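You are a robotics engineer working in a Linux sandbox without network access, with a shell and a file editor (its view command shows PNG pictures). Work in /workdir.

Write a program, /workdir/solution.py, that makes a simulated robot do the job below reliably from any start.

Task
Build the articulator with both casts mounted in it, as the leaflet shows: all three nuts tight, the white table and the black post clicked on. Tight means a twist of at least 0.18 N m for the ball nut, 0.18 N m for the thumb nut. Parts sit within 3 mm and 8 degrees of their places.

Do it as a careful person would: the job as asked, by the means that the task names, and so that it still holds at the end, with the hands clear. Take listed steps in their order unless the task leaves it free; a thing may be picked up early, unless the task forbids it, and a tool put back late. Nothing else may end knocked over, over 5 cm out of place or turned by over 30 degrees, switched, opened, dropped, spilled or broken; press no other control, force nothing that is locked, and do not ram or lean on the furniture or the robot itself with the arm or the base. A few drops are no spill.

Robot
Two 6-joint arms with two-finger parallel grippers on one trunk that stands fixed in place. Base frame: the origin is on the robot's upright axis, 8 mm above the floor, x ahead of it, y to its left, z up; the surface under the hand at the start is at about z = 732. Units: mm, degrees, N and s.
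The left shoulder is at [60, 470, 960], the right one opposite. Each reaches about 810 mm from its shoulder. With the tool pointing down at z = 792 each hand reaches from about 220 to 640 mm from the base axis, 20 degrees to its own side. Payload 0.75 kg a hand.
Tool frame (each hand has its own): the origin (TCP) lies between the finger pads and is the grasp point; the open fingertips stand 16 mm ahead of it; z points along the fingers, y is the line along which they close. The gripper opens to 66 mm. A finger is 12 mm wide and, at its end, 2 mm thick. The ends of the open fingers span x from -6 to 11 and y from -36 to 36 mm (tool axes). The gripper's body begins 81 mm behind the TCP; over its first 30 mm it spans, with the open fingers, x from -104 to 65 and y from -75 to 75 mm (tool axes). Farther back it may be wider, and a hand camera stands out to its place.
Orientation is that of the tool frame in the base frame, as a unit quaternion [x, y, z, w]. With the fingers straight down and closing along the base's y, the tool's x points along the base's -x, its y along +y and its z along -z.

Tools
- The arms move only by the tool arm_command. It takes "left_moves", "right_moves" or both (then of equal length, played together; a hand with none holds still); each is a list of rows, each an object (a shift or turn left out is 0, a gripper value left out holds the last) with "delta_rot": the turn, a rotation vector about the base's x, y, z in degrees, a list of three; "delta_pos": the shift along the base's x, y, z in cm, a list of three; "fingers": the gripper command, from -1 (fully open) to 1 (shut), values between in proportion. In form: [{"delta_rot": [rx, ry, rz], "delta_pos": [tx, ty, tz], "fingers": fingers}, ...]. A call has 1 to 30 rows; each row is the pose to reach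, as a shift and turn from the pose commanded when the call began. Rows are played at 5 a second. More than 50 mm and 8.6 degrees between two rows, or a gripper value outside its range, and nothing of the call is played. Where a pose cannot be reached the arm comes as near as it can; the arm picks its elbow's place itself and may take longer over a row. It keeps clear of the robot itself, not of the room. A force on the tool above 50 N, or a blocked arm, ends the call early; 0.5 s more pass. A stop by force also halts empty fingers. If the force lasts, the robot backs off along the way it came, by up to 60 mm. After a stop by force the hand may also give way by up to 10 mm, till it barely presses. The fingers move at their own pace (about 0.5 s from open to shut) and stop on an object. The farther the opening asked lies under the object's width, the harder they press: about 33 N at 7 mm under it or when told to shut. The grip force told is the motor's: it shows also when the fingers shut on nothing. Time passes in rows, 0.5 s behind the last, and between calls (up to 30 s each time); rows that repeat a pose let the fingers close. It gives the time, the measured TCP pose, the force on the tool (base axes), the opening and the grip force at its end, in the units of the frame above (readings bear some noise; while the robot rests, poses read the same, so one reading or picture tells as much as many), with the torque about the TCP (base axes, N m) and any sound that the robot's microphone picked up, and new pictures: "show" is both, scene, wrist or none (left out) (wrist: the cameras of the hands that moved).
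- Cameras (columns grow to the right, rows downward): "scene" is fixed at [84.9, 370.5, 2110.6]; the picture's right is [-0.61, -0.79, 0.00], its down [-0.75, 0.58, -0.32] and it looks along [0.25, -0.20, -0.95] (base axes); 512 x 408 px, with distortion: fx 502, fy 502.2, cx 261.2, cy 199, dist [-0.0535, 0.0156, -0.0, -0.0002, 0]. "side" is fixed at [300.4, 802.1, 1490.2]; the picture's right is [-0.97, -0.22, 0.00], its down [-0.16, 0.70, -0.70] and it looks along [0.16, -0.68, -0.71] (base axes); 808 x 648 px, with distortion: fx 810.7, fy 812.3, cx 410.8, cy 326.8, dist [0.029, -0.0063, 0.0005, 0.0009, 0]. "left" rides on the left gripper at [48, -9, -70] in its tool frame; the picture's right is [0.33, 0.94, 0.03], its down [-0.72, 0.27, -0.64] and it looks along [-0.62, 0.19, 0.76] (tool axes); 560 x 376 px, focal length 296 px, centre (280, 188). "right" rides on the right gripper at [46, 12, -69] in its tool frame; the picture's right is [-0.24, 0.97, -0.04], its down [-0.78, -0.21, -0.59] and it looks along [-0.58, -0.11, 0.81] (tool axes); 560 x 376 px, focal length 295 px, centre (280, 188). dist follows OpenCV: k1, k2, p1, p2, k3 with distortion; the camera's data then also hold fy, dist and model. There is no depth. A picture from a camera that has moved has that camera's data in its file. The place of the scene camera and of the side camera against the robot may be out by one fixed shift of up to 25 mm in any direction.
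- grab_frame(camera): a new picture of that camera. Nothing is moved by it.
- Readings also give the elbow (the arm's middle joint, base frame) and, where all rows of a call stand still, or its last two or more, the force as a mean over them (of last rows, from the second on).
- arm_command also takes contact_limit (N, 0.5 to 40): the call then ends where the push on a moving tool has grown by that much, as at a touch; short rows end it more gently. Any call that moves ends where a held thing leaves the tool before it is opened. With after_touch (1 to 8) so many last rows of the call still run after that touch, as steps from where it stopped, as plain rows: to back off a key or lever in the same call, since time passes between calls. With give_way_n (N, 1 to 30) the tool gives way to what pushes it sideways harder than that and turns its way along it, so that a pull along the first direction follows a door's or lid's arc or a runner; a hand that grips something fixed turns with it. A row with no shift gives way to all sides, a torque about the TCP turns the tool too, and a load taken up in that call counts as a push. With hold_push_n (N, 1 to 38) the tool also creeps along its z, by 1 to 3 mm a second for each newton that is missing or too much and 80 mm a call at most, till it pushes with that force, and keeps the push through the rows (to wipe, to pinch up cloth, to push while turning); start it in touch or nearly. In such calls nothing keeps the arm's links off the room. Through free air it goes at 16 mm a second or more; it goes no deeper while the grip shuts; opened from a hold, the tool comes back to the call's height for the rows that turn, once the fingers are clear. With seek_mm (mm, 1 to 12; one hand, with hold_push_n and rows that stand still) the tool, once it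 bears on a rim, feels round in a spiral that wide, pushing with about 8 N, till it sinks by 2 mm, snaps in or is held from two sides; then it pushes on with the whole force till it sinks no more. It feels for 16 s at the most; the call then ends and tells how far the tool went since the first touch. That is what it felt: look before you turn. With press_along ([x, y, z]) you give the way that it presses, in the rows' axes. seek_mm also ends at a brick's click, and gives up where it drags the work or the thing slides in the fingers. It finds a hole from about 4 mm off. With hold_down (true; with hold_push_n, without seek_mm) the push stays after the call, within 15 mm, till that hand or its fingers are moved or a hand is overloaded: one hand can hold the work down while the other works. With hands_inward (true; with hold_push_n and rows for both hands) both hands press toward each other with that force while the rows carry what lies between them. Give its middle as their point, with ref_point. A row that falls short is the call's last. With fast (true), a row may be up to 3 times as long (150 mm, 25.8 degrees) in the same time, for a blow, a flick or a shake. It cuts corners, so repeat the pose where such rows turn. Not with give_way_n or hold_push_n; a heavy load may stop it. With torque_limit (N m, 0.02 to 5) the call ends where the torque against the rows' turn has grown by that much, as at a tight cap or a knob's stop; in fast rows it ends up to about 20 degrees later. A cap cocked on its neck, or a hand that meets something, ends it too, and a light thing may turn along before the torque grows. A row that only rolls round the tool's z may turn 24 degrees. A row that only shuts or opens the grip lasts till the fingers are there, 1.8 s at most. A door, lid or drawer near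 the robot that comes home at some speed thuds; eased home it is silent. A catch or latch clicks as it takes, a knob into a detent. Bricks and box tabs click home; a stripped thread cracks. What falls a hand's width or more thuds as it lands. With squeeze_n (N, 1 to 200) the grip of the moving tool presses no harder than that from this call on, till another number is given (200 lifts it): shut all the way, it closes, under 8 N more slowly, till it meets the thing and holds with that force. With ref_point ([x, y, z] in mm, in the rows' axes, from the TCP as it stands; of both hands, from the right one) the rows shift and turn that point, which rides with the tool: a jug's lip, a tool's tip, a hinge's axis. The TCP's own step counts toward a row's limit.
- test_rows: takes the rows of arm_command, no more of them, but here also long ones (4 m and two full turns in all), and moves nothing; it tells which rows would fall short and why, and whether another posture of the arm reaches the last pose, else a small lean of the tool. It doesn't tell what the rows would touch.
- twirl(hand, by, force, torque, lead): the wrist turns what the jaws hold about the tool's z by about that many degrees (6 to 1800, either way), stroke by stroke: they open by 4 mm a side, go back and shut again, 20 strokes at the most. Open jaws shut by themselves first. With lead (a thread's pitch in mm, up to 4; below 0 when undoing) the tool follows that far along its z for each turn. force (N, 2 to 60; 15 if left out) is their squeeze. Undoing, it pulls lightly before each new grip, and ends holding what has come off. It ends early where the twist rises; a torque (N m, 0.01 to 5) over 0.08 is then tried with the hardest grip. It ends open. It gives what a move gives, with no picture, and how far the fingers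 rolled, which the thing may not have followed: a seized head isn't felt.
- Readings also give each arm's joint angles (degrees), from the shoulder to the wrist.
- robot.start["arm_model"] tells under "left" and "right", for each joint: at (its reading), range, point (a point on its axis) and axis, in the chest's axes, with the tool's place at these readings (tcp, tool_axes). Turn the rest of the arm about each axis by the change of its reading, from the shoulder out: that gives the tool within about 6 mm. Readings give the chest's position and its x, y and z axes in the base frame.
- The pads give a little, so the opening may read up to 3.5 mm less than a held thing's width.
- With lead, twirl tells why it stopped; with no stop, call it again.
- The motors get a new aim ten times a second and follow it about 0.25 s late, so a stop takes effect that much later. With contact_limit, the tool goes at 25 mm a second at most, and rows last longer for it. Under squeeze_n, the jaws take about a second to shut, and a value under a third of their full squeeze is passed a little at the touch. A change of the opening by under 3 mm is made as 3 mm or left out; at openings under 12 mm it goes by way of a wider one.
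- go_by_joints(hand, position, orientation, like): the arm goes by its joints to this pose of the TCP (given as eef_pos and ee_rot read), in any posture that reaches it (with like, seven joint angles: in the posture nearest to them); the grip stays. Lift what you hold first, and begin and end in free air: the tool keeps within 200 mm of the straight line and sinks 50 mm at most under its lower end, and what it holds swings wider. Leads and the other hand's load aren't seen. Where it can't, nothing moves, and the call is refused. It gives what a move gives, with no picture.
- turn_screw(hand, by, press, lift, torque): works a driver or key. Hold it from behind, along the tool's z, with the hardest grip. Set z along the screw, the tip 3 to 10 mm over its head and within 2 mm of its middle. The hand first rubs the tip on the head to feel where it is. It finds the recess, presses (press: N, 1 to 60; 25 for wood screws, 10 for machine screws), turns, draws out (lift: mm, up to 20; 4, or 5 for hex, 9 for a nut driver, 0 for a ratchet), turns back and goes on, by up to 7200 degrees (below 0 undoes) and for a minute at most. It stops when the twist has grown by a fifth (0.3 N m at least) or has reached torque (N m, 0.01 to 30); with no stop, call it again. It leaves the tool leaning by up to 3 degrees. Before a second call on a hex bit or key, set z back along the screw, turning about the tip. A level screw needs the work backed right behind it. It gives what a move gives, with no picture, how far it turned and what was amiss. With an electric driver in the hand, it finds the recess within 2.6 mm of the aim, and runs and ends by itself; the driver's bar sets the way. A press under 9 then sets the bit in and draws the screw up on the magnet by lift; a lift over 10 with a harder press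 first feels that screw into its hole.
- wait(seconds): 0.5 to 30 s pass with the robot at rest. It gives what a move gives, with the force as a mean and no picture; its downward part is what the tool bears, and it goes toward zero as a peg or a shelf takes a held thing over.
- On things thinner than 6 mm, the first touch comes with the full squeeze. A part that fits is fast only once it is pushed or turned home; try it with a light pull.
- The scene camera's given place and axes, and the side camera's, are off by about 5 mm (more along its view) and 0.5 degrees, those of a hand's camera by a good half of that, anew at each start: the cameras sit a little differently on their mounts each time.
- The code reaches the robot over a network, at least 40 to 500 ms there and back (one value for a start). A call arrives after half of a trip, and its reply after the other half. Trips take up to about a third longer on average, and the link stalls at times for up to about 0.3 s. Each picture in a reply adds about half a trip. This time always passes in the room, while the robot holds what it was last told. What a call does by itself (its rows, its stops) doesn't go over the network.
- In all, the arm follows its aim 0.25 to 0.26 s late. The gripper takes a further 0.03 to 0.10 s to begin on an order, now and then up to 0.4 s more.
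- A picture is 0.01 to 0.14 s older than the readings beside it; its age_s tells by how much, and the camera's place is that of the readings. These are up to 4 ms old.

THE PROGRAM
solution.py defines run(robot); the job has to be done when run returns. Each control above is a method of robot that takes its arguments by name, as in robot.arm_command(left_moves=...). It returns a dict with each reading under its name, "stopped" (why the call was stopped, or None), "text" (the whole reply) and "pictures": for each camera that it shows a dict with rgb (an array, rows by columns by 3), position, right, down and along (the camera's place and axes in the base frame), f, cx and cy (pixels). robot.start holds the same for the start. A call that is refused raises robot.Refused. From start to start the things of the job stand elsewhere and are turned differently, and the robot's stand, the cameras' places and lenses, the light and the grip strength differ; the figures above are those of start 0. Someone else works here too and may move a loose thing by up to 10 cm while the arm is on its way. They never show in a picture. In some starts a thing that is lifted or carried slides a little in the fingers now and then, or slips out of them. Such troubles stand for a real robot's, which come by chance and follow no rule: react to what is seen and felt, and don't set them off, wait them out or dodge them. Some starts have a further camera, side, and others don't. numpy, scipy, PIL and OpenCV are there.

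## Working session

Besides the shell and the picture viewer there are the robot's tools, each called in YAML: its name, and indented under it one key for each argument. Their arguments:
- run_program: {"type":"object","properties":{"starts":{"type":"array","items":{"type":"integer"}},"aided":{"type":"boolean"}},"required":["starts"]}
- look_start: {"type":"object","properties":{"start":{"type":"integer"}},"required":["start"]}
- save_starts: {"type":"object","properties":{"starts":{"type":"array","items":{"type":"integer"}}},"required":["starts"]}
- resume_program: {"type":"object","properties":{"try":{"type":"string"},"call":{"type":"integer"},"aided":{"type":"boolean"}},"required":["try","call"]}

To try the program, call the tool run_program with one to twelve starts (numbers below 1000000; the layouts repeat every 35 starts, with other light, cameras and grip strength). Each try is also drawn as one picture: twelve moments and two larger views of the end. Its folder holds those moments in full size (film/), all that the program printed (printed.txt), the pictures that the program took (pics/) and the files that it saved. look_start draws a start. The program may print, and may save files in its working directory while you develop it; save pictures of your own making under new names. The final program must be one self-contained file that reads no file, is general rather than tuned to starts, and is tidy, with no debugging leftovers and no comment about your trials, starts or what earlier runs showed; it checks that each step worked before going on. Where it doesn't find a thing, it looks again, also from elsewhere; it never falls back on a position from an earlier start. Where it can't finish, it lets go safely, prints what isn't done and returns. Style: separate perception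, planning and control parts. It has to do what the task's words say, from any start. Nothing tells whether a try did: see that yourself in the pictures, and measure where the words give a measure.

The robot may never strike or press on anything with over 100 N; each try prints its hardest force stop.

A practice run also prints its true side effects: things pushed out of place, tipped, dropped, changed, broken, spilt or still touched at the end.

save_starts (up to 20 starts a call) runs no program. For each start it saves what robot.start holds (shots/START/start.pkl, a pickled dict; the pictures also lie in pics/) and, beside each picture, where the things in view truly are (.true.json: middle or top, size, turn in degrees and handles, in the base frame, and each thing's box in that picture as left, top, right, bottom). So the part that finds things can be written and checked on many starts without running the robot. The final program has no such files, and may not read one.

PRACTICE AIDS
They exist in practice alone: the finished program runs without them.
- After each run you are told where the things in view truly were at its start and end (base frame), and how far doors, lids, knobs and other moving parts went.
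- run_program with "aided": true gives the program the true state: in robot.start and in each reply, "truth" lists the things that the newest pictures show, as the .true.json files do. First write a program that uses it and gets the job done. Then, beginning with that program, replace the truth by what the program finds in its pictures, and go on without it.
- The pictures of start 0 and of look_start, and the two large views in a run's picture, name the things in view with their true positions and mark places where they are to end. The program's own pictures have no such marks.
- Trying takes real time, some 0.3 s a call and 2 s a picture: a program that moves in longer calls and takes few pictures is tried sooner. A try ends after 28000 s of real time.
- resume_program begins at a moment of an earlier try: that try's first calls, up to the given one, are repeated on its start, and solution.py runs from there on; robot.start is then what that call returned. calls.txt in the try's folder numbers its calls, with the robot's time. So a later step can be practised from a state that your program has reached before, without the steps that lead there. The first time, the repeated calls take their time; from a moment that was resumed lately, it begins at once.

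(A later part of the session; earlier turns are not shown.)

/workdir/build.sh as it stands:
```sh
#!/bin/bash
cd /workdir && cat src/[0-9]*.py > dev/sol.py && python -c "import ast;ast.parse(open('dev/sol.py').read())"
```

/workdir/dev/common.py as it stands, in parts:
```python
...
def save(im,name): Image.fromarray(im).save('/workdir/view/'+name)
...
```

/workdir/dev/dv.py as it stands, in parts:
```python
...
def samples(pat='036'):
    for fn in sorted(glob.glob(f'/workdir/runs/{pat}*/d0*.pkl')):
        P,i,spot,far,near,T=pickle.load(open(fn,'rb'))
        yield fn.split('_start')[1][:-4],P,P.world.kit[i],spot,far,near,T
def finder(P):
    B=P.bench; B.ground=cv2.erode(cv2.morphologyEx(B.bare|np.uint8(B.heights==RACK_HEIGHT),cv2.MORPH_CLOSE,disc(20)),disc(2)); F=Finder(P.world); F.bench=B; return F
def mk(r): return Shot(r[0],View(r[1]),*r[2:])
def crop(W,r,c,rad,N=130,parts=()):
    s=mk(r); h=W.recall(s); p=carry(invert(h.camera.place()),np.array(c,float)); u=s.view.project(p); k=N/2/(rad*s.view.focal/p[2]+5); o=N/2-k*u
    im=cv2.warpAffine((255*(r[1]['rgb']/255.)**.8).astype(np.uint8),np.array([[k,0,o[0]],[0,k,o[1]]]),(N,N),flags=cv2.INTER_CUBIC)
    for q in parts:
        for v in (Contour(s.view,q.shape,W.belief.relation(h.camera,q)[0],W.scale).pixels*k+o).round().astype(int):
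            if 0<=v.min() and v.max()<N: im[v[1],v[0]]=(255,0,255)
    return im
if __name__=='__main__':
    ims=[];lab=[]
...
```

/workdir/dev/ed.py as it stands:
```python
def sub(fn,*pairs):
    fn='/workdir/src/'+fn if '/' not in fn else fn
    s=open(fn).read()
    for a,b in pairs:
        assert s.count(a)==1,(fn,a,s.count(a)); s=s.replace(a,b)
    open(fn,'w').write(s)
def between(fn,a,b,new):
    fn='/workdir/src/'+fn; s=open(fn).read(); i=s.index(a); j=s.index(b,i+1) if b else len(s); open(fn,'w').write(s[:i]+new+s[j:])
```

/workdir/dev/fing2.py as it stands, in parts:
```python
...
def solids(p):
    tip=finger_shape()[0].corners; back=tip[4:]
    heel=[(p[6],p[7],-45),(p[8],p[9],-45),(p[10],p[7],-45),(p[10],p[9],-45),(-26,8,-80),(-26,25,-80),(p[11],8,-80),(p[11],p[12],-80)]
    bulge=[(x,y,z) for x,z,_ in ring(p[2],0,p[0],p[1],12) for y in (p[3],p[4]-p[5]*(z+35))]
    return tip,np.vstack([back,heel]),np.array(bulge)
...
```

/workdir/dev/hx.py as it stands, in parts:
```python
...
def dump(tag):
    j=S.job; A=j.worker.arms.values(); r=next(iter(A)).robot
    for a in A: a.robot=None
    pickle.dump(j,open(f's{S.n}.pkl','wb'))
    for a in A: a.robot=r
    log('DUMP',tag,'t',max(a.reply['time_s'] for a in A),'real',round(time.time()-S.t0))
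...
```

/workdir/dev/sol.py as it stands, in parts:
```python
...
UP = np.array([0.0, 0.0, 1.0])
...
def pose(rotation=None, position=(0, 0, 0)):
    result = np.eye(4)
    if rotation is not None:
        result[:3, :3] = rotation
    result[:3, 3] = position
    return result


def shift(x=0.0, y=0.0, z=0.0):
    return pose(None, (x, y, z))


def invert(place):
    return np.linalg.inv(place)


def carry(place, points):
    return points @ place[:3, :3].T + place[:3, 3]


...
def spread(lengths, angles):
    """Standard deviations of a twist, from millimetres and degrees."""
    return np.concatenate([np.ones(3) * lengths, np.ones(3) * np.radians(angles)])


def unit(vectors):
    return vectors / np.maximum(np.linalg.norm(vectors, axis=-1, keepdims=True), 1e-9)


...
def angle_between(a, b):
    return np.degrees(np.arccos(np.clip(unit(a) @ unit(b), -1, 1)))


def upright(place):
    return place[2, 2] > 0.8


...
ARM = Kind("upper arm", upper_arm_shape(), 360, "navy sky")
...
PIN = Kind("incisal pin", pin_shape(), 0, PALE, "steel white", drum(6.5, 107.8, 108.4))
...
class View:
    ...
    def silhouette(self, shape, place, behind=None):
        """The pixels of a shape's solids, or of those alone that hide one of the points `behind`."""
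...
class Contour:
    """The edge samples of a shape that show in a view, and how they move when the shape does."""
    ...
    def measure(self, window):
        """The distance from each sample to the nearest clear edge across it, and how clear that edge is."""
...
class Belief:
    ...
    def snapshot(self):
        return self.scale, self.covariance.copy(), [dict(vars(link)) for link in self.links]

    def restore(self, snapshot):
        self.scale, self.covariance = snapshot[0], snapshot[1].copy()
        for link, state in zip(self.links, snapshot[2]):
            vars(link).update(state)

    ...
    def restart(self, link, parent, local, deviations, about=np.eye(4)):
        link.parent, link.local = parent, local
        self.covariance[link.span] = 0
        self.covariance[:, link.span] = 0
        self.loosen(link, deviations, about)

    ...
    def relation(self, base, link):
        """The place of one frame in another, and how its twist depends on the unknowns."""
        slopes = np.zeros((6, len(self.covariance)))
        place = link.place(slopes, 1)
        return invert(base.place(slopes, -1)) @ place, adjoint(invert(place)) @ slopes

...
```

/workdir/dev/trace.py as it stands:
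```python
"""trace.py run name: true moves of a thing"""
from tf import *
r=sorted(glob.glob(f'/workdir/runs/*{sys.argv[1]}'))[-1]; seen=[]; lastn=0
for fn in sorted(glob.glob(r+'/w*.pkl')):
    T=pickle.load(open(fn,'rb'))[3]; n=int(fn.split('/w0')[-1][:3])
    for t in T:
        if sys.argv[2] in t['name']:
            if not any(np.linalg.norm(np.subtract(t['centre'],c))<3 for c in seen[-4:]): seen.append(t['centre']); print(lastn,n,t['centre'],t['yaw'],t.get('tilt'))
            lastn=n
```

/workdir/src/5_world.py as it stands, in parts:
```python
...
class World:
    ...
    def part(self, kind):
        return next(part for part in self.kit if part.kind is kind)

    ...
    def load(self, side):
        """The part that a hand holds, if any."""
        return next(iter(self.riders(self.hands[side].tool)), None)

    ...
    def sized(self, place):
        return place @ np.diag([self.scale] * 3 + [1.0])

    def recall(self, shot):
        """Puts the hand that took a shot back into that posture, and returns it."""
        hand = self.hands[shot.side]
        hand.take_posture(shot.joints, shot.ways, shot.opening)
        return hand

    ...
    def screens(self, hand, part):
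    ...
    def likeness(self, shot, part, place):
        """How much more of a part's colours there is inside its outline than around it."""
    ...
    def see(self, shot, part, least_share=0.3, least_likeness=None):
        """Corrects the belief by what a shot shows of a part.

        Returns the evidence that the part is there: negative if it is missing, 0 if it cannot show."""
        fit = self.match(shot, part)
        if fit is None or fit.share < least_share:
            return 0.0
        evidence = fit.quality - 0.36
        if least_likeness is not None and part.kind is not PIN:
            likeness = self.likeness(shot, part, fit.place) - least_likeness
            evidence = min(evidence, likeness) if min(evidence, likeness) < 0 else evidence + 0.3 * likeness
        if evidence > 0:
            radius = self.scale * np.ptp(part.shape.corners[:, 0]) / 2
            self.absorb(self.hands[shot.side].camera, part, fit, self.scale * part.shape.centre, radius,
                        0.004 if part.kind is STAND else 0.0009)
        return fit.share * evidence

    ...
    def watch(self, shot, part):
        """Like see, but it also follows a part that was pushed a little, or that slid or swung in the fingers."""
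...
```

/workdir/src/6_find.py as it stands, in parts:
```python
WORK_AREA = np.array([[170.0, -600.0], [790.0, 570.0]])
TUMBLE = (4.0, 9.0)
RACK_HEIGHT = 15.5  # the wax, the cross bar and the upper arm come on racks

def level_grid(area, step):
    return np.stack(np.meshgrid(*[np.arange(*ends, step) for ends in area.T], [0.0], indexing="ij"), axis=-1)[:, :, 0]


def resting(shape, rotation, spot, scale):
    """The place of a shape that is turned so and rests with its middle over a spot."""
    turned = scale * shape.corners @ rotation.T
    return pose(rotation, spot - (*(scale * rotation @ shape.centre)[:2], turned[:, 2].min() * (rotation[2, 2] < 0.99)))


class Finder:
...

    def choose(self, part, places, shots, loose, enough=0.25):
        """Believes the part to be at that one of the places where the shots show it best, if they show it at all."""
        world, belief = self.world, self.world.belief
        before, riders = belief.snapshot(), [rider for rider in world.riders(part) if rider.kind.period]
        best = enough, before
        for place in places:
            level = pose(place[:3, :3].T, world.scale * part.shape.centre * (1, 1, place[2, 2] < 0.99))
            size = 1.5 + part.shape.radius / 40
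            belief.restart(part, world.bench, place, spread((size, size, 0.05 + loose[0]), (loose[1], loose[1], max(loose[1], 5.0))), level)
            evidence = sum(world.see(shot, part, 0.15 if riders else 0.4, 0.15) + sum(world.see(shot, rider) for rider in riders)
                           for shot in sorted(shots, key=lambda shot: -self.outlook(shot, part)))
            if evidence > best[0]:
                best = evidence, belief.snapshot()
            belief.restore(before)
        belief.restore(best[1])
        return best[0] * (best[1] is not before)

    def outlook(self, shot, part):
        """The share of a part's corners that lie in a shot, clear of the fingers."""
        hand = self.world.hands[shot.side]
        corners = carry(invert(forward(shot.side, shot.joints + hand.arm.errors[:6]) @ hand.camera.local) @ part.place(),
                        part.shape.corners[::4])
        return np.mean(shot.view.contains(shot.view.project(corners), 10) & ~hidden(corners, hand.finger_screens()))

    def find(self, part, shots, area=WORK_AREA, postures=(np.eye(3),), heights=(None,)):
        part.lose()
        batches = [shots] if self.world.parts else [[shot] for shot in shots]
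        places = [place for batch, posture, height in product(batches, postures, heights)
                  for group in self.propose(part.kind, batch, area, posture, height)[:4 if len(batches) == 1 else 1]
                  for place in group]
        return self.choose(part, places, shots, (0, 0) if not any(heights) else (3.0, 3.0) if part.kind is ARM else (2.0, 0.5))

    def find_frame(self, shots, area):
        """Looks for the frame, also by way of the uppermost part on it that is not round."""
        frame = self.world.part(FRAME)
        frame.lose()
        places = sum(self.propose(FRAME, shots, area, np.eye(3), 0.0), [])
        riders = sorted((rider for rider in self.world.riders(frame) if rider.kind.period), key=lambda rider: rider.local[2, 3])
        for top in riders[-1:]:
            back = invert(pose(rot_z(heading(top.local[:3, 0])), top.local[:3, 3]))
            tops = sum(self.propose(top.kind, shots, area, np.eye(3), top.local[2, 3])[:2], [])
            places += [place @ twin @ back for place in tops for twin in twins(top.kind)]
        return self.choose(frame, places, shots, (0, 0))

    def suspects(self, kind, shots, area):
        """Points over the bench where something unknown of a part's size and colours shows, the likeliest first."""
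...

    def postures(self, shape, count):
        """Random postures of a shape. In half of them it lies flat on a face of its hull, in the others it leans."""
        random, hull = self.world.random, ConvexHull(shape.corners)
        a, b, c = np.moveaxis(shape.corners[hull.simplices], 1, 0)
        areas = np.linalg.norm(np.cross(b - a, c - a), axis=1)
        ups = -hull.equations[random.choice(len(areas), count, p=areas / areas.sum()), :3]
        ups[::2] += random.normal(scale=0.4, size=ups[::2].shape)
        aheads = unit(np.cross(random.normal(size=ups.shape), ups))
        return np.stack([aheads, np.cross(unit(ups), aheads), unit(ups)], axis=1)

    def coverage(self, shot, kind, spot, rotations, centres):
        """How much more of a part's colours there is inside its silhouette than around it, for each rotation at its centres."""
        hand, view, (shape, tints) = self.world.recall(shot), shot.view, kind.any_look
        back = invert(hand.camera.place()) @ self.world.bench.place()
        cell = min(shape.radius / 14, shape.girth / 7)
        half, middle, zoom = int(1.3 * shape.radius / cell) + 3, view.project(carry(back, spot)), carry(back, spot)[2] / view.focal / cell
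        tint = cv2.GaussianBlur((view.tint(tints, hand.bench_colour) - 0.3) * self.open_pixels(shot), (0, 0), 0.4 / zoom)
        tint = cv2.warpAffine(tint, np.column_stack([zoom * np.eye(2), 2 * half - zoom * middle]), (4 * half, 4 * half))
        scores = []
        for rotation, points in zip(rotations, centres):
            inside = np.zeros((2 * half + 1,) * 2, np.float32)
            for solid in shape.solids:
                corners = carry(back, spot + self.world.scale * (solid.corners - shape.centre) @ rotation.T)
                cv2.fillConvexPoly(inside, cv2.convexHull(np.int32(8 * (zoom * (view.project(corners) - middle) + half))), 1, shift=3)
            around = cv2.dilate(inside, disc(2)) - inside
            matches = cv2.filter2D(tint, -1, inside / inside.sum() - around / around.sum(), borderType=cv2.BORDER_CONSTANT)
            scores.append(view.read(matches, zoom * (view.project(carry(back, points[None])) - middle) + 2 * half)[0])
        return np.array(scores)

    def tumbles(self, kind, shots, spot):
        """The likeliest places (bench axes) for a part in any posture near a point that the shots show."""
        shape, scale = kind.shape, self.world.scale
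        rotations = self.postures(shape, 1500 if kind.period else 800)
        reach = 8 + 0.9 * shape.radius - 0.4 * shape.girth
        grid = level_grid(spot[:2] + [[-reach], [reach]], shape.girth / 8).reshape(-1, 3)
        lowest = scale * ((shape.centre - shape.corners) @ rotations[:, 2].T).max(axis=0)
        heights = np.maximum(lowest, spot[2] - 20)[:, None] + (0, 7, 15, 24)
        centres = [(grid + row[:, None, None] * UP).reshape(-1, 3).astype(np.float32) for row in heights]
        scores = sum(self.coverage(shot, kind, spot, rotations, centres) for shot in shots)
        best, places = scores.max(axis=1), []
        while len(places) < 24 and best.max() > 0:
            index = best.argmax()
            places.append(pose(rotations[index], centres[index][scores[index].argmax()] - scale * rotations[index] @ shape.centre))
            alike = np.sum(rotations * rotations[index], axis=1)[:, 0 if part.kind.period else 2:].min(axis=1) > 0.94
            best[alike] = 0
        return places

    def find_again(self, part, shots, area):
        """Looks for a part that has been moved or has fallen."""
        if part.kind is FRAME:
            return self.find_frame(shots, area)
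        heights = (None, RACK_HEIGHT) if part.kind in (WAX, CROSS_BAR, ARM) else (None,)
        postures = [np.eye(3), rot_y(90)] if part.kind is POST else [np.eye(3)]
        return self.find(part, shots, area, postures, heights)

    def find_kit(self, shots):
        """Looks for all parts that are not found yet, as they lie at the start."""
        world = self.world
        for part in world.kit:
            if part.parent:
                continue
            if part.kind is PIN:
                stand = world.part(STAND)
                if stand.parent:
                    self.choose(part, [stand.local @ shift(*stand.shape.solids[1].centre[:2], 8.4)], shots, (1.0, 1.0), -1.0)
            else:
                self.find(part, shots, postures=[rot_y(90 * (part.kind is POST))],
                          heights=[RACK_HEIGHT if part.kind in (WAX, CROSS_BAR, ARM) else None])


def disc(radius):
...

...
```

```bash
cd /workdir && export OPENBLAS_NUM_THREADS=1 && sed -i 's/0 if part.kind.period else 2:/0 if kind.period else 2:/' src/6_find.py && ./build.sh && cd dev && rm -f ../view/a.png && time python tb.py
```

```text
ok  12/d0219 ball nut T0 2s | e1.82 #4 t0 low1 | e1.19 #18 t170 low-13
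ok  2/d0156 ball nut T0 2s | e1.57 #5 t1 low3 | e1.30 #17 t172 low-11
ok  20/d0063 ball nut T0 2s | e1.51 #18 t1 low2 | e1.13 #12 t175 low-14
ok  5/d0258 ball nut T0 2s | e1.06 #2 t4 low-0 | e0.86 #21 t162 low-14
ok  7/d0165 ball nut T120 2s | e1.42 #4 t124 low-1 | e0.06 #7 t31 low5
BAD 12/d0262 black plate T0 3s | e1.98 #8 t1 low0 | e2.24 #17 t179 low-6 top e2.24 #17 t179 low-6
BAD 5/d0200 black plate T0 3s | e1.87 #16 t0 low1 | e2.12 #2 t180 low-5 top e2.12 #2 t180 low-5
BAD 7/d0086 black plate T0 3s | e1.90 #9 t0 low1 | e2.13 #14 t180 low-5 top e2.13 #14 t180 low-5
ok  2/d0195 black post T90 2s | e1.27 #3 t88 low0 | e0.85 #6 t121 low-0
ok  20/d0094 black post T90 2s | e2.05 #18 t90 low1 | e1.56 #5 t66 low-3
ok  3/d0091 black post T90 2s | e2.09 #14 t91 low1 | e1.54 #13 t66 low-3
ok  5/d0107 black post T90 2s | e1.79 #13 t89 low-0 | e0.87 #8 t69 low-7
BAD 7/d0045 black post T90 2s | e2.16 #9 t93 low-1 | e1.60 #17 t66 low-5 top e2.25 #0 t88 low-1
BAD 9/d0197 black post T90 2s | e1.35 #6 t82 low-3 | e1.18 #20 t62 low-3 top e1.60 #1 t90 low-1
BAD 12/d0041 blue cast T88 4s | e0.62 #14 t93 low-2 | e-0.11 #10 t64 low-0 top e0.91 #0 t89 low-2
ok  19/d0042 blue cast T0 4s | e1.43 #5 t1 low0 | e0.85 #17 t165 low4
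ok  2/d0137 blue cast T0 4s | e1.34 #8 t1 low-0 | e0.78 #3 t174 low-6
ok  5/d0277 blue cast T0 4s | e1.23 #4 t1 low-0 | e0.54 #20 t174 low-5
ok  9/d0163 blue cast T0 4s | e0.96 #6 t1 low1 | e0.12 #5 t167 low4
BAD 12/d0184 column T90 2s |  | e0.16 #6 t112 low2 top e1.59 #12 t92 low1
ok  19/d0062 column T90 2s | e1.74 #0 t90 low0 | e0.37 #5 t70 low-3
ok  2/d0044 column T90 2s | e0.82 #23 t95 low0 | e0.00 #19 t115 low13
BAD 20/d0190 column T90 2s | e0.65 #1 t96 low0 | e0.09 #22 t121 low2 top e0.88 #16 t98 low2
ok  3/d0043 column T90 2s | e0.41 #1 t90 low2 | e-0.26 #12 t158 low-0
ok  5/d0090 column T90 2s | e0.61 #0 t95 low-1 | e-0.24 #13 t172 low0
ok  7/d0106 column T90 2s | e0.76 #1 t87 low-1 | e0.22 #15 t113 low-9
ok  9/d0251 column T90 2s | e1.38 #0 t91 low-1 | e-0.16 #10 t115 low3
BAD 5/d0143 cross bar T0 6s | e1.25 #4 t2 low19 | e1.60 #0 t180 low16 top e1.60 #0 t180 low16
BAD 7/d0187 cross bar T180 6s |  | e1.06 #12 t149 low-4 top e1.14 #3 t171 low-6
BAD 9/d0084 cross bar T180 6s |  | e1.73 #8 t141 low-5 top e1.73 #8 t141 low-5
BAD 12/d0103 incisal pin T87 5s | e0.01 #2 t88 low-7 | e-0.22 #9 t136 low0 top e0.33 #0 t88 low-3
ok  2/d0086 incisal pin T87 5s | e0.21 #0 t91 low-2 | e0.01 #2 t131 low-8
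ok  20/d0172 incisal pin T87 5s | e0.15 #0 t89 low-3 | e-0.07 #2 t124 low-3
ok  3/d0070 incisal pin T87 5s | e0.27 #0 t86 low-0 | e0.15 #4 t108 low-12
ok  9/d0065 incisal pin T87 5s | e0.12 #4 t90 low-0 | e-0.11 #15 t137 low-0
BAD 12/d0120 red plate T0 4s |  | e1.62 #19 t178 low-17 top e2.11 #5 t1 low0
ok  2/d0248 red plate T0 4s | e1.97 #4 t1 low-0 | e1.52 #18 t179 low-17
ok  5/d0219 red plate T0 4s | e1.79 #12 t0 low-1 | e1.18 #17 t173 low-18
ok  7/d0233 red plate T0 4s | e2.04 #7 t1 low-0 | e1.52 #20 t179 low-18
BAD 9/d0039 red plate T0 4s |  | e-0.48 #21 t38 low24 top e-0.48 #21 t38 low24
ok  12/d0201 thumb nut T180 2s | e1.90 #13 t179 low-1 | e1.77 #10 t1 low-4
ok  2/d0117 thumb nut T180 2s | e1.04 #15 t179 low1 | e0.89 #6 t8 low-3
ok  20/d0114 thumb nut T0 2s | e1.49 #0 t2 low-1 | e1.23 #13 t177 low2
ok  5/d0240 thumb nut T90 2s | e1.18 #0 t91 low7 | e0.41 #7 t110 low5
ok  7/d0145 thumb nut T90 2s | e1.11 #15 t91 low-0 | e0.51 #17 t67 low-1
ok  9/d0100 thumb nut T180 2s | e1.71 #0 t178 low-1 | e1.38 #1 t2 low-4
BAD 12/d0083 upper arm T90 8s |  | e-0.51 #19 t125 low-0 top e1.02 #0 t90 low5
BAD 2/d0069 upper arm T3 8s | e1.24 #0 t3 low-1 | e1.31 #2 t178 low-9 top e1.31 #2 t178 low-9
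ok  20/d0133 upper arm T8 8s | e0.92 #2 t8 low15 | e0.92 #6 t173 low8
BAD 3/d0109 upper arm T0 8s | e1.73 #0 t1 low-2 | e1.78 #1 t178 low-10 top e1.78 #1 t178 low-10
BAD 5/d0045 upper arm T0 8s | e1.36 #0 t1 low-2 | e1.43 #2 t178 low-8 top e1.43 #2 t178 low-8
BAD 7/d0070 upper arm T0 8s |  | e1.46 #2 t178 low-9 top e1.46 #2 t178 low-9
BAD 9/d0179 upper arm T0 8s | e1.24 #0 t1 low-3 | e1.30 #1 t179 low-10 top e1.30 #1 t179 low-10
BAD 12/d0062 wax bite T90 3s |  | e-0.32 #22 t69 low24 top e1.51 #6 t90 low0
ok  19/d0099 wax bite T180 3s | e1.74 #1 t179 low-1 | e1.67 #2 t2 low-1
ok  2/d0228 wax bite T180 3s | e2.05 #1 t179 low-1 | e2.03 #3 t1 low-1
BAD 20/d0042 wax bite T0 3s | e1.60 #1 t1 low-1 | e1.67 #0 t178 low-2 top e1.67 #0 t178 low-2
ok  5/d0069 wax bite T0 3s | e1.79 #12 t1 low-1 | e1.75 #0 t180 low-1
ok  7/d0124 wax bite T164 3s | e1.37 #4 t163 low-4 | e1.34 #6 t19 low-4
BAD 9/d0123 wax bite T0 3s |  | e1.75 #5 t172 low-3 top e1.75 #5 t172 low-3
BAD 12/d0143 white table T180 2s |  | e1.66 #5 t1 low2 top e1.68 #1 t174 low-1
ok  20/d0152 white table T0 2s | e1.65 #15 t1 low4 | e0.80 #0 t173 low1
ok  5/d0124 white table T131 2s | e1.73 #0 t137 low1 | e1.41 #1 t47 low2
ok  7/d0208 white table T134 2s | e1.56 #15 t139 low2 | e1.23 #0 t45 low3
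ok  9/d0143 white table T180 2s | e1.82 #22 t180 low2 | e1.71 #5 t0 low3
BAD 12/d0243 yellow cast T91 4s | e0.02 #0 t91 low7 | e0.38 #3 t3 low-2 top e0.85 #2 t92 low-1
BAD 2/d0177 yellow cast T93 4s | e0.41 #6 t99 low-0 | e-0.02 #12 t58 low-6 top e0.68 #0 t84 low7
ok  20/d0237 yellow cast T180 4s | e1.20 #6 t179 low1 | e0.04 #9 t29 low-4
BAD 5/d0179 yellow cast T93 4s |  | e-0.41 #16 t114 low-0 top e0.20 #6 t87 low1
ok  9/d0230 yellow cast T180 4s | e1.34 #0 t178 low-0 | e-0.09 #5 t28 low-2
real	2m39.911s
user	5m7.070s
sys	0m3.533s
```

View /workdir/view/a.png

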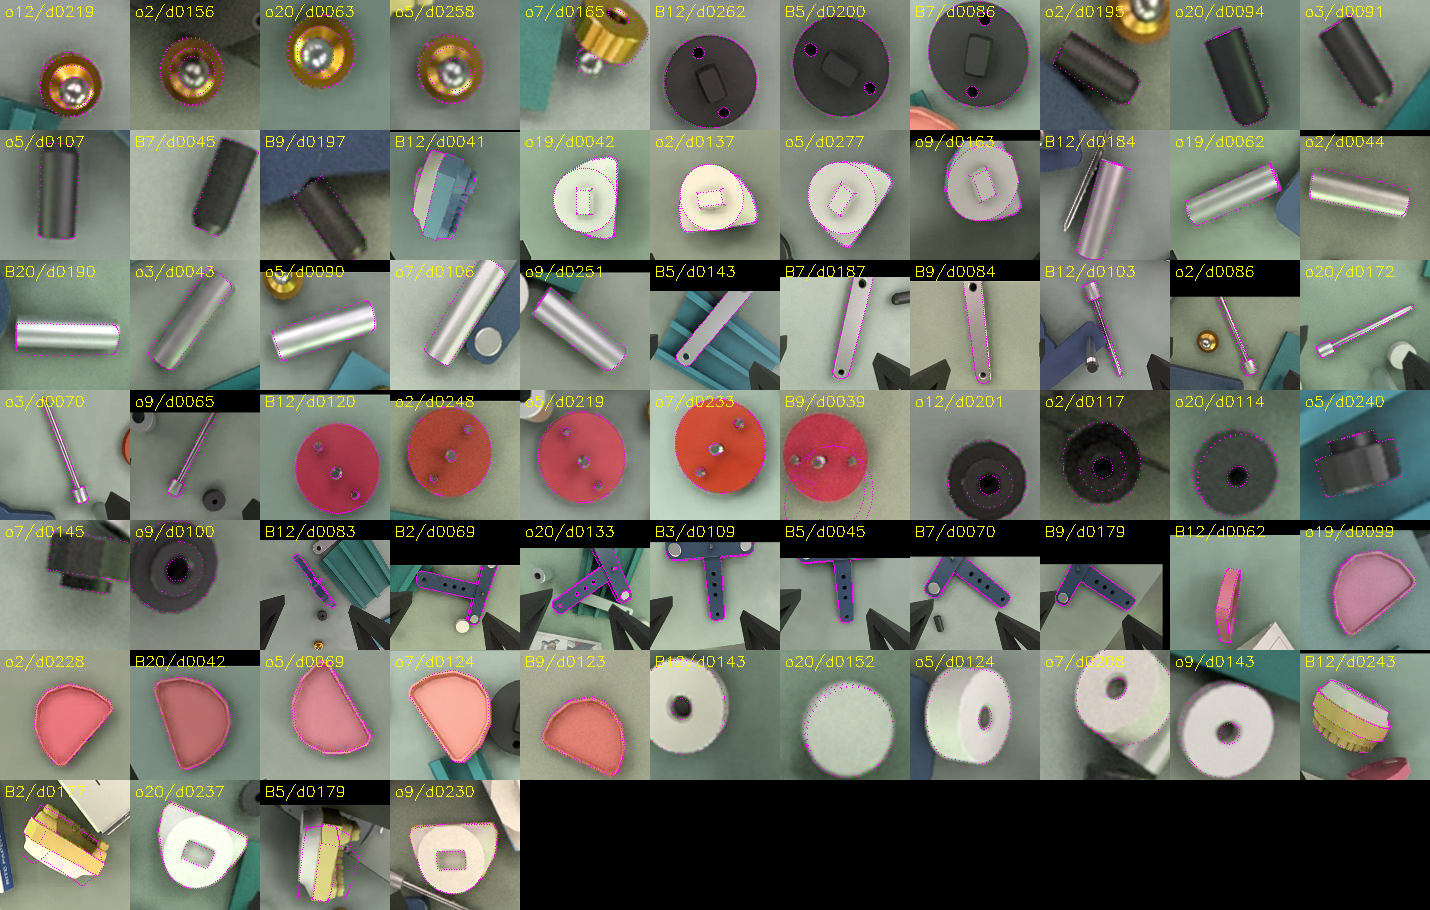

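```bash
cd /workdir/dev && export OPENBLAS_NUM_THREADS=1 && python - <<'E'
from ed import *
between('6_find.py','    def choose(','    def outlook(','''    def choose(self, part, guesses, shots, enough=0.25, odds=lambda: 1.0):
        """Believes that one of the guesses which the shots bear out best, if they bear out any.

        A guess is a place in the bench's axes, and by how much its height and its tilt may be off."""
        world, belief = self.world, self.world.belief
        before, riders = belief.snapshot(), [rider for rider in world.riders(part) if rider.kind.period]
        best = enough, before
        for place, (rise, tilt) in guesses:
            level = pose(place[:3, :3].T, world.scale * part.shape.centre * (1, 1, place[2, 2] < 0.99))
            size = 1.5 + part.shape.radius / 40
            belief.restart(part, world.bench, place, spread((size, size, 0.05 + rise), (tilt, tilt, max(tilt, 5.0))), level)
            evidence = sum(world.see(shot, part, 0.15 if riders else 0.4, 0.15) + sum(world.see(shot, rider) for rider in riders)
                           for shot in sorted(shots, key=lambda shot: -self.outlook(shot, part))) / (1 + tilt / 60)
            if evidence > best[0] and evidence * odds() > best[0]:
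                best = evidence * odds(), belief.snapshot()
            belief.restore(before)
        belief.restore(best[1])
        return best[0] * (best[1] is not before)

''')
sub('6_find.py',("""        return self.choose(part, places, shots, (0, 0) if not any(heights) else (3.0, 3.0) if part.kind is ARM else (2.0, 0.5))""",
"""        doubt = (0, 0) if not any(heights) else (3.0, 3.0) if part.kind is ARM else (2.0, 0.5)
        return self.choose(part, product(places, [doubt]), shots)"""),
("self.choose(frame, places, shots, (0, 0))","self.choose(frame, product(places, [(0, 0)]), shots)"),
("[stand.local @ shift(*stand.shape.solids[1].centre[:2], 8.4)], shots, (1.0, 1.0), -1.0)","[(stand.local @ shift(*stand.shape.solids[1].centre[:2], 8.4), (1.0, 1.0))], shots, -1.0)"),
("TUMBLE = (4.0, 9.0)\n",""))
between('6_find.py','    def postures(','    def coverage(','''    def postures(self, shape, count, slant):
        """Random postures in which a shape lies on a face of its hull, or slants off one."""
        random, hull = self.world.random, ConvexHull(shape.corners)
        a, b, c = np.moveaxis(shape.corners[hull.simplices], 1, 0)
        areas = np.linalg.norm(np.cross(b - a, c - a), axis=1)
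        ups = -hull.equations[random.choice(len(areas), count, p=areas / areas.sum()), :3]
        ups[::8] = UP
        ups = unit(ups + slant * random.normal(size=ups.shape))
        aheads = unit(np.cross(random.normal(size=ups.shape), ups))
        return np.stack([aheads, np.cross(ups, aheads), ups], axis=1)

''')
between('6_find.py','    def tumbles(','    def find_again(','''    def tumbles(self, kind, shots, spot, flat):
        """The best guesses at a part near a spot (bench axes), flat on the bench or else leaning on something."""
        shape, scale = kind.shape, self.world.scale
        rotations = self.postures(shape, (1200 if kind.period else 600) // (1 + flat), 0.0 if flat else 0.35)
        reach = 8 + 0.9 * shape.radius - 0.4 * shape.girth
        grid = level_grid(spot[:2] + [[-reach], [reach]], shape.girth / 8).reshape(-1, 3)
        lowest = np.array([carry(resting(shape, turn, np.zeros(3), scale), scale * shape.centre)[2:] for turn in rotations])
        heights = lowest if flat else np.maximum(lowest, spot[2] - 20) + (0, 7, 15, 24)
        centres = np.float32(grid + heights[..., None, None] * UP).reshape(len(rotations), -1, 3)
        scores = sum(self.coverage(shot, kind, spot, rotations, centres) for shot in shots)
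        best, guesses = scores.max(axis=1), []
        while len(guesses) < 16 and best.max() > max(0.0, 0.5 * scores.max()):
            rotation, centre = rotations[best.argmax()], centres[best.argmax(), scores[best.argmax()].argmax()]
            guesses.append((pose(rotation, centre - scale * rotation @ shape.centre), (0.7, 0.7) if flat else (4.0, 9.0)))
            best[np.sum(rotations * rotation, axis=1)[:, 0 if kind.period else 2:].min(axis=1) > 0.94] = 0
        return guesses

    def plausibility(self, part, shots):
        """A factor that drops if a part lies on its head, sinks into the bench, or leaves edges within it unexplained."""
        world, unexplained = self.world, []
        for shot in shots:
            hand = world.recall(shot)
            place = invert(hand.camera.place()) @ part.place()
            edges = np.linalg.norm(shot.view.grain, axis=2) ** 2 * shot.view.silhouette(part.shape, world.sized(place))
            drawn = np.zeros(edges.shape, np.uint8)
            drawn[tuple(np.rint(Contour(shot.view, part.shape, place, world.scale).pixels).astype(int).T[::-1])] = 1
            unexplained.append(edges[cv2.dilate(drawn, disc(4)) == 0].sum() / (edges.sum() + 1))
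        sunk = -carry(world.sized(part.local), part.shape.corners)[:, 2].min()
        return (1 - 0.7 * np.median(unexplained)) * np.interp(sunk, (2, 6), (1, 0.6)) * (0.9 if part.local[2, 2] < -0.8 else 1)

    def find_tumbled(self, part, shots, spot):
        """Looks for a part in any posture, in close shots of a spot."""
        guesses = self.tumbles(part.kind, shots, spot, True) + self.tumbles(part.kind, shots, spot, False)
        return self.choose(part, guesses, shots, 0.15, lambda: self.plausibility(part, shots))

''')
sub('5_world.py',("least_likeness is not None and part.kind is not PIN:","least_likeness is not None and not (part.kind is PIN and upright(part.place())):"))
E
cat > tb.py <<'E'
from dv import *
from multiprocessing import Pool
def one(a):
    n,P,p,spot,far,near,T=a
    W=P.world; F=finder(P); c=T['centre']-W.bench_height*UP; t=time.time()
    L=[s for s in F.suspects(p.kind,[mk(r) for r in far],np.clip(spot[:2]+[[-200],[200]],*WORK_AREA)) if np.linalg.norm((s-c)[:2])<p.shape.radius]+[c]
    shots=[mk(r) for r in near]; G=F.tumbles(p.kind,shots,L[0],True)+F.tumbles(p.kind,shots,L[0],False); before=W.belief.snapshot(); R=[]
    for i,g in enumerate(G):
        e=F.choose(p,[g],shots,-9,lambda:F.plausibility(p,shots)); Q=W.sized(p.local)
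        R.append((e,'FL'[g[1][1]>2],angle_between(Q[:3,2],UP),carry(Q,p.shape.corners)[:,2].min(),carry(Q,p.shape.centre)-c,W.belief.snapshot(),Q[:3,2])); W.belief.restore(before)
    if not R: return f"{n} {p.kind.name} none",None
    R.sort(key=lambda r:-r[0]); good=abs(R[0][2]-T['tilt'])<8 and np.linalg.norm(R[0][4])<16; b=[r for r in R if angle_between(r[6],R[0][6])>25][:1]
    W.belief.restore(R[0][5]); fm=lambda r:f'{r[0]:.2f} {r[1]} t{r[2]:.0f} z{r[3]:.0f}'
    pickle.dump((W,W.kit.index(p),near),open(f'/tmp/tb_{n.replace("/","_")}.pkl','wb'))
    return f"{'ok' if good else 'BAD'} {n} {p.kind.name} T{T['tilt']} | "+fm(R[0])+' | '+' '.join(map(fm,b)),crop(W,near[0],T['centre'],p.shape.radius*1.2,130,[p])
if __name__=='__main__':
    A=[s for s in sorted(samples(),key=lambda s:s[2].kind.name) if s[5] and (len(sys.argv)<2 or any(a in s[2].kind.name or a==s[0] for a in sys.argv[1:]))]
    O=Pool(2).map(one,A,1)
    for t,im in O: print(t)
    save(grid([im for t,im in O if im is not None],11,1,[t.split()[0][0]+t.split()[1] for t,im in O if im is not None]),'a.png')
E
cat > tv.py <<'E'
from dv import *
ims=[];lab=[];N=330
for a in sys.argv[1:]:
    W,i,near=pickle.load(open(f'/tmp/tb_{a.replace("/","_")}.pkl','rb')); p=W.kit[i]
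    for raw in near[:2]:
        sh=mk(raw); e=W.watch(sh,p); h=W.recall(sh); pl=W.belief.relation(h.camera,p)[0]; c=Contour(sh.view,p.shape,pl,W.scale,W.screens(h,p))
        if not len(c.pixels): continue
        g,cl=c.measure(1.2); ag=cl/(1+(g/.8)**2)**2; lo,hi=c.pixels.min(0),c.pixels.max(0); k=N/((hi-lo).max()+16); o=N/2-k*(lo+hi)/2
        im=cv2.warpAffine((255*(raw[1]['rgb']/255.)**.7).astype(np.uint8),np.array([[k,0,o[0]],[0,k,o[1]]]),(N,N),flags=cv2.INTER_CUBIC)
        for u,q in zip((c.pixels*k+o).round().astype(int),ag): im[u[1]:u[1]+2,u[0]:u[0]+2]=(0,255,0) if q>.45 else (255,0,255)
        ims.append(im); lab.append(f'{a} {e:.2f} q{np.average(ag,weights=c.weights):.2f} l{W.likeness(sh,p,pl):.2f}')
save(grid(ims,4,1,lab),'a.png')
E
cd .. && ./build.sh && cd dev && python tb.py | cut -c1-90 && rm -f ../view/a.png && python tv.py 20/d0172 9/d0065 3/d0043 5/d0090
```

```text
ok 12/d0219 ball nut T0 | 1.69 F t0 z1 | 0.55 L t33 z-6
ok 2/d0156 ball nut T0 | 1.50 F t0 z1 | 0.53 L t40 z-4
ok 20/d0063 ball nut T0 | 1.37 F t0 z1 | 0.40 L t171 z-14
ok 5/d0258 ball nut T0 | 1.20 F t0 z1 | 0.36 L t32 z-5
ok 7/d0165 ball nut T120 | 0.91 L t124 z-1 | 0.12 L t127 z-1
ok 12/d0262 black plate T0 | 1.88 F t0 z0 | 0.82 L t179 z-6
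ok 5/d0200 black plate T0 | 1.49 L t0 z1 | 0.89 L t180 z-5
ok 7/d0086 black plate T0 | 1.76 F t0 z1 | 0.86 L t180 z-5
ok 2/d0195 black post T90 | 0.79 F t90 z0 | 0.55 L t88 z-0
ok 20/d0094 black post T90 | 1.44 F t90 z0 | 1.10 F t90 z0
ok 3/d0091 black post T90 | 1.55 F t90 z0 | 1.29 F t90 z0
ok 5/d0107 black post T90 | 1.12 F t90 z-0 | 0.78 F t90 z-0
ok 7/d0045 black post T90 | 1.82 F t90 z-0 | 1.41 F t90 z0
ok 9/d0197 black post T90 | 1.17 F t90 z-0 | 1.01 F t90 z-0
ok 12/d0041 blue cast T88 | 0.67 F t89 z-1 | -0.01 L t132 z-2
ok 19/d0042 blue cast T0 | 1.34 F t0 z1 | 0.50 L t176 z4
ok 2/d0137 blue cast T0 | 1.26 F t0 z0 | 0.14 L t170 z3
ok 5/d0277 blue cast T0 | 1.15 F t0 z1 | 0.51 L t179 z6
ok 9/d0163 blue cast T0 | 0.95 F t1 z1 | 0.04 L t159 z6
ok 12/d0184 column T90 | 0.97 F t90 z-0 | 0.61 F t90 z-0
ok 19/d0062 column T90 | 0.93 L t90 z0 | 0.90 F t90 z0
ok 2/d0044 column T90 | 0.19 F t90 z-0 | 0.16 L t99 z3
ok 20/d0190 column T90 | 0.57 L t90 z1 | 0.41 L t97 z-0
ok 3/d0043 column T90 | 0.21 L t90 z3 | 0.19 F t90 z-2
ok 5/d0090 column T90 | 0.39 L t96 z1 | 0.26 L t84 z3
ok 7/d0106 column T90 | 0.33 L t83 z-1 | 0.32 F t90 z-0
ok 9/d0251 column T90 | 0.71 F t90 z-0 | 0.69 F t90 z-1
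BAD 5/d0143 cross bar T0 | 1.09 L t155 z11 | 1.09 L t3 z18
BAD 7/d0187 cross bar T180 | 0.72 F t1 z0 | 0.63 L t177 z-1
BAD 9/d0084 cross bar T180 | 1.22 F t0 z1 | 0.91 L t177 z-1
ok 12/d0103 incisal pin T87 | 0.48 F t87 z-1 | 0.08 L t91 z-5
BAD 2/d0086 incisal pin T87 | 0.04 L t156 z-1 | 0.03 F t118 z-0
ok 20/d0172 incisal pin T87 | 0.64 L t87 z-1 | 0.11 L t126 z-7
ok 3/d0070 incisal pin T87 | 1.03 F t87 z1 | 0.13 L t98 z-8
ok 9/d0065 incisal pin T87 | 0.03 F t90 z-0 | -0.10 L t62 z0
ok 12/d0120 red plate T0 | 1.97 F t0 z1 | 0.54 L t170 z-16
ok 2/d0248 red plate T0 | 1.69 F t0 z0 | 0.52 L t178 z-16
ok 5/d0219 red plate T0 | 1.61 F t0 z0 | 0.43 L t173 z-18
ok 7/d0233 red plate T0 | 1.87 F t0 z1 | 0.52 L t178 z-18
BAD 9/d0039 red plate T0 | -0.27 L t38 z24 | -0.33 L t63 z24
ok 12/d0201 thumb nut T180 | 1.55 F t180 z-0 | 1.34 F t0 z-1
ok 2/d0117 thumb nut T180 | 0.74 F t180 z0 | 0.65 F t0 z-1
ok 20/d0114 thumb nut T0 | 1.39 F t0 z-0 | 0.95 F t180 z1
ok 5/d0240 thumb nut T90 | 0.91 L t90 z7 | 0.29 F t90 z0
ok 7/d0145 thumb nut T90 | 0.90 F t90 z0 | 0.88 F t90 z0
ok 9/d0100 thumb nut T180 | 1.24 F t179 z-0 | 0.99 F t0 z-2
BAD 12/d0083 upper arm T90 | 1.16 F t92 z-1 | 1.15 F t90 z-0
ok 2/d0069 upper arm T3 | 1.16 F t2 z-1 | 0.34 L t177 z-10
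ok 20/d0133 upper arm T8 | 0.76 L t8 z15 | 0.41 L t173 z8
ok 3/d0109 upper arm T0 | 1.67 F t0 z-1 | 0.58 L t178 z-9
ok 5/d0045 upper arm T0 | 1.29 F t1 z-1 | 0.52 F t175 z-2
ok 7/d0070 upper arm T0 | 1.20 F t1 z-1 | 0.33 L t176 z-7
ok 9/d0179 upper arm T0 | 1.28 F t1 z-1 | 0.42 L t179 z-10
ok 12/d0062 wax bite T90 | 1.41 F t90 z-0 | 0.97 L t90 z5
BAD 19/d0099 wax bite T180 | 1.43 F t0 z0 | 1.18 F t180 z-0
BAD 2/d0228 wax bite T180 | 1.79 F t0 z-0 | 1.42 F t180 z-0
ok 20/d0042 wax bite T0 | 1.36 F t0 z-0 | 1.05 F t180 z-1
ok 5/d0069 wax bite T0 | 1.51 F t0 z-0 | 1.19 F t180 z-1
BAD 7/d0124 wax bite T164 | 0.86 F t1 z-1 | 0.67 L t165 z-4
ok 9/d0123 wax bite T0 | 1.61 F t0 z-0 | 1.26 F t180 z-0
ok 12/d0143 white table T180 | 1.32 L t177 z1 | 1.09 L t1 z2
ok 20/d0152 white table T0 | 1.41 F t0 z2 | 0.73 F t180 z1
ok 5/d0124 white table T131 | 1.39 L t137 z1 | 0.95 L t47 z2
ok 7/d0208 white table T134 | 1.30 L t140 z2 | 0.81 L t45 z3
ok 9/d0143 white table T180 | 1.39 L t178 z2 | 1.17 L t0 z3
ok 12/d0243 yellow cast T91 | 0.40 L t94 z-2 | 0.22 F t0 z0
ok 2/d0177 yellow cast T93 | 1.04 L t92 z1 | 0.48 L t97 z-1
ok 20/d0237 yellow cast T180 | 0.97 F t180 z0 | 0.06 L t150 z-9
BAD 5/d0179 yellow cast T93 | 0.03 L t85 z-3 | -0.08 L t86 z1
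ok 9/d0230 yellow cast T180 | 1.12 F t179 z0 | -0.12 F t37 z-0
```

View /workdir/view/a.png

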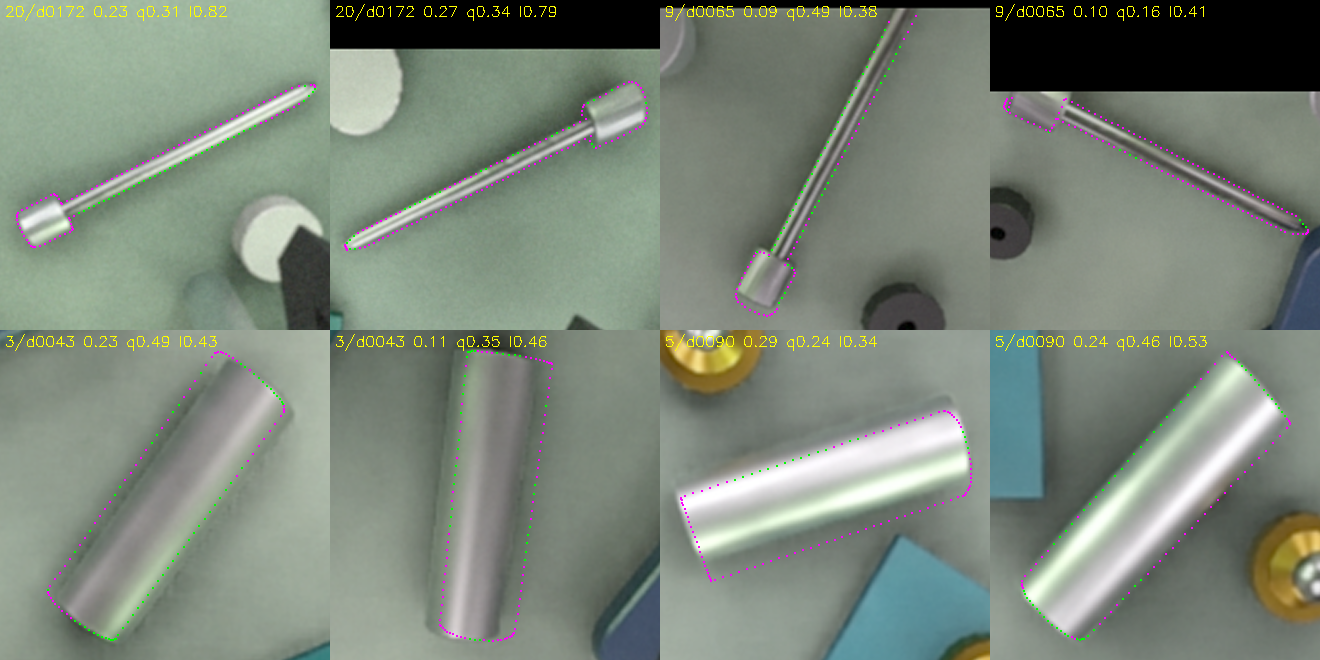

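```bash
cd /workdir && grep -c "work True" runs/03[45]*/log.txt | awk -F: '{s+=$2} END{print s}'; grep -B1 -A2 "work False" runs/03[45]*/log.txt | sed 's/runs.//; s/.log.txt//; s/  */ /g' | cut -c1-130 | head -50; grep -c ASTRAY runs/03[56]*/log.txt | grep -v ":0"; grep -B1 -A1 ASTRAY runs/035_start{118,91,46,49,85,92}/log.txt | sed 's/runs.//; s/.log.txt//; s/  */ /g' | cut -c1-150 | head -30; awk '$1>=91&&$1<=94' runs/036_start2/aims.txt; sed -n '93,95p' runs/036_start2/calls.txt | cut -c1-300
```

```text
907
034_start75- 175 look column -0.05 bel (419.7 -156.8 788.2) y142 t0.2 | true-bel (0.3 1.8 1.8) y-138 t0 inframe (52.0 54.5 15.8) l
034_start75: 176 work False bel (388.2 -84.9 789.6) y-113 t0.0 | true-bel (-0.2 0.9 1.4) y-113 t0
034_start75- 176 search
034_start75- 180 found 1.0255105822200385 bel (388.6 -85.0 789.6) y-113 t0.0 | true-bel (-0.6 1.0 1.4) y-113 t0
--
034_start75- 525 look red plate 0.19 bel (389.9 -90.4 901.1) y67 t0.4 | true-bel (-0.9 1.4 0.9) y-111 t0
034_start75: 525 work False bel (388.6 -90.6 790.3) y-112 t0.0 | true-bel (-1.6 1.6 0.7) y-112 t0 
034_start75- bel (389.9 -90.4 901.1) y67 t0.4 | true-bel (-0.9 1.4 0.9) y-111 t0
034_start75- 525 search
--
034_start75- 535 look red plate 0.18 bel (389.0 -89.6 899.6) y68 t0.5 | true-bel (-0.0 1.6 1.4) y-111 t1
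034_start75: 535 work False bel (388.6 -91.0 790.3) y-112 t0.0 | true-bel (-1.6 2.0 0.7) y-112 t0 
034_start75- bel (389.0 -89.6 899.6) y68 t0.5 | true-bel (-0.0 1.6 1.4) y-111 t1
034_start75- 535 search
--
034_start75- 545 look red plate 0.17 bel (388.7 -90.0 899.5) y68 t0.5 | true-bel (-0.7 1.0 0.5) y-111 t0
034_start75: 545 work False bel (388.4 -91.0 790.3) y-112 t0.0 | true-bel (-1.4 2.0 0.7) y-112 t0 
034_start75- bel (388.7 -90.0 899.5) y68 t0.5 | true-bel (-0.7 1.0 0.5) y-111 t0
034_start75- 545 search
--
035_start67- 645 look black post 0.26 bel (302.7 66.5 888.6) y-151 t0.2 | true-bel (4.3 -2.5 -0.6) y23 t0
035_start67: 645 work False bel (305.0 -10.7 786.4) y-1 t0.0 | true-bel (0.0 18.7 -0.4) y-2 t0 
035_start67- bel (302.7 66.5 888.6) y-151 t0.2 | true-bel (4.3 -2.5 -0.6) y23 t0
035_start67- 649 settle (0.4 -0.1 0.7)
--
035_start67- 653 let_go
035_start67: 656 work False bel (314.6 -3.0 786.4) y-1 t0.0 | true-bel (-9.6 11.0 -0.4) y-2 t0
035_start67- 656 search
035_start67- 660 found 1.6695495786202328 bel (301.1 10.3 786.5) y-2 t0.0 | true-bel (3.9 -2.3 -0.5) y-2 t0
--
035_start92- 653 look black post 0.21 bel (308.7 122.6 874.6) y-135 t7.8 | true-bel (0.3 -0.6 -0.6) y46 t180 inframe (-2.5 45.6 12
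035_start92: 655 work False bel (324.3 68.3 786.2) y30 t0.0 | true-bel (10.7 13.7 -0.2) y30 t0
035_start92- 655 search
035_start92- 660 found 1.982128441451831 bel (333.3 79.9 786.4) y30 t0.0 | true-bel (1.7 2.1 -0.4) y30 t0
--
035_start92- 754 look black post 0.22 bel (313.2 123.6 874.7) y15 t1.5 | true-bel (0.8 2.4 -0.7) y-161 t180 inframe (3.8 46.6 122.
035_start92: 756 work False bel (323.5 67.3 786.4) y30 t0.0 | true-bel (11.5 14.7 -0.4) y30 t0
035_start92- 756 search
035_start92- 761 found 1.9954533622180446 bel (333.0 79.7 786.4) y30 t0.0 | true-bel (2.0 2.3 -0.4) y30 t0
runs/035_start118/log.txt:2
runs/035_start67/log.txt:9
runs/036_start2/log.txt:2
runs/036_start20/log.txt:6
runs/036_start5/log.txt:2
runs/036_start9/log.txt:2
035_start118- bel (411.9 78.9 795.7) y-1 t0.5 | true-bel (-7.9 2.1 2.3) y-1 t0
035_start118: 455 ASTRAY right [ 0. -0.4 0.1 -0.1 -0.3 0. ] [ 0. -0.3 -0.3 -0.1 0.1 0.2] [ 59. 58. 47. -4. 57. -120.]
035_start118- 457 settle (-0.1 2.2 3.0)
--
035_start118- 483 pick left wax bite lean 15 tilt 5 q [-68. 61. 43. 2. 62. 10.]
035_start118: 485 ASTRAY right [-1.1 0.1 1.4 0.8 -2. -1.5] [ 0. 0. 0.3 0. -0.1 0.1] [ -2. -22. 120. 2. 83. -3.]
035_start118- 486 look wax bite 0.43 bel (308.7 -118.2 766.1) y-81 t0.2 | true-bel (-6.7 3.2 0.9) y-81 t0
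91 1 1 -32.07 56.53 51.21 -8.78 59.39 89.16 -32.31 56.73 52.71 -8.6 58.19 89.0 -14.4 8.9 1.6 -0.07 -0.23 -0.01 0.0 351.9
92 1 1 -32.06 56.56 51.16 -8.78 59.49 89.16 -32.27 56.87 52.45 -8.59 58.57 89.0 -9.9 6.0 1.4 -0.05 -0.2 0.05 0.0 353.1
93 1 1 -32.06 56.56 51.16 -8.78 59.49 89.16 -32.26 56.61 52.44 -8.49 58.53 89.1 -3.3 3.0 2.3 -0.07 0.05 0.03 0.0 354.3
94 1 1 -32.22 54.93 51.72 -8.64 59.13 89.16 -32.3 56.63 52.06 -8.3 59.05 89.1 -9.5 5.9 -0.1 -0.13 -0.18 0.03 0.0 355.3
93 354.3 s arm_command
94 355.3 s arm_command
95 356.5 s arm_command
```

```bash
cd /workdir/dev && export OPENBLAS_NUM_THREADS=1; python trace.py 036_start9 "black mount"; echo; python trace.py 036_start2 "black mount"; echo; python trace.py 036_start3 "thumb"; echo; python trace.py 036_start7 "blue"; grep -h " pick " ../runs/036_start{9,3}/log.txt | cut -c1-60 | awk '$1<60'; grep -h " pick " ../runs/036_start7/log.txt | cut -c1-40 | tr '\n' ';'; grep -h "has been moved" ../runs/03[345]*/log.txt ../runs/02[6-9]*/log.txt | head
```

```text
0 23 [257.0, -178.0, 748.0] 69.0 0
28 40 [194.0, -250.0, 748.0] 68.0 0

0 23 [277.0, -87.0, 750.0] 176.0 0
30 46 [264.0, -141.0, 750.0] 165.0 0

0 25 [356.0, -116.0, 753.0] 79.0 0
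29 46 [384.0, -188.0, 753.0] 79.0 0

0 24 [578.0, -351.0, 758.0] 56.0 0
194 210 [639.0, -310.0, 758.0] 56.0 0
  22 pick right red plate lean -30 tilt 0 q [ 14.  23. 137. 
  39 pick right black plate lean 0 tilt 0 q [ 54.  27. 117. 
  44 pick left incisal pin lean 0 tilt 0 q [-59.  41.  65.  
  22 pick left column lean 0 tilt 0 q [-53.  39.  80.  -1.  
  43 pick right thumb nut lean 0 tilt 0 q [  50.   37.   93.
  50 pick left incisal pin lean -0 tilt 0 q [-57.  20. 100. 
  22 pick left black post lean 0 tilt -0;  45 pick left incisal pin lean 0 tilt 0;  52 pick left upper arm lean -6 tilt 1 ;  70 pick right black plate lean 0 tilt ;  86 pick left column lean 0 tilt 0 q [ ; 106 pick right wax bite lean -0 tilt -5; 124 pick left thumb nut lean 0 tilt 0 q; 145 pick left ball nut lean -8 tilt 0 q; 165 pick left cross bar lean -8 tilt -1; 187 pick left white table lean 0 tilt 0; 208 pick right blue cast lean 0 tilt 0 ; 214 pick right red plate lean 0 tilt 0 ; 233 pick right yellow cast lean 0 tilt ; 801  TROUBLE the incisal pin has been moved
 124  TROUBLE the column has been moved
 472  TROUBLE the blue cast has been moved
```

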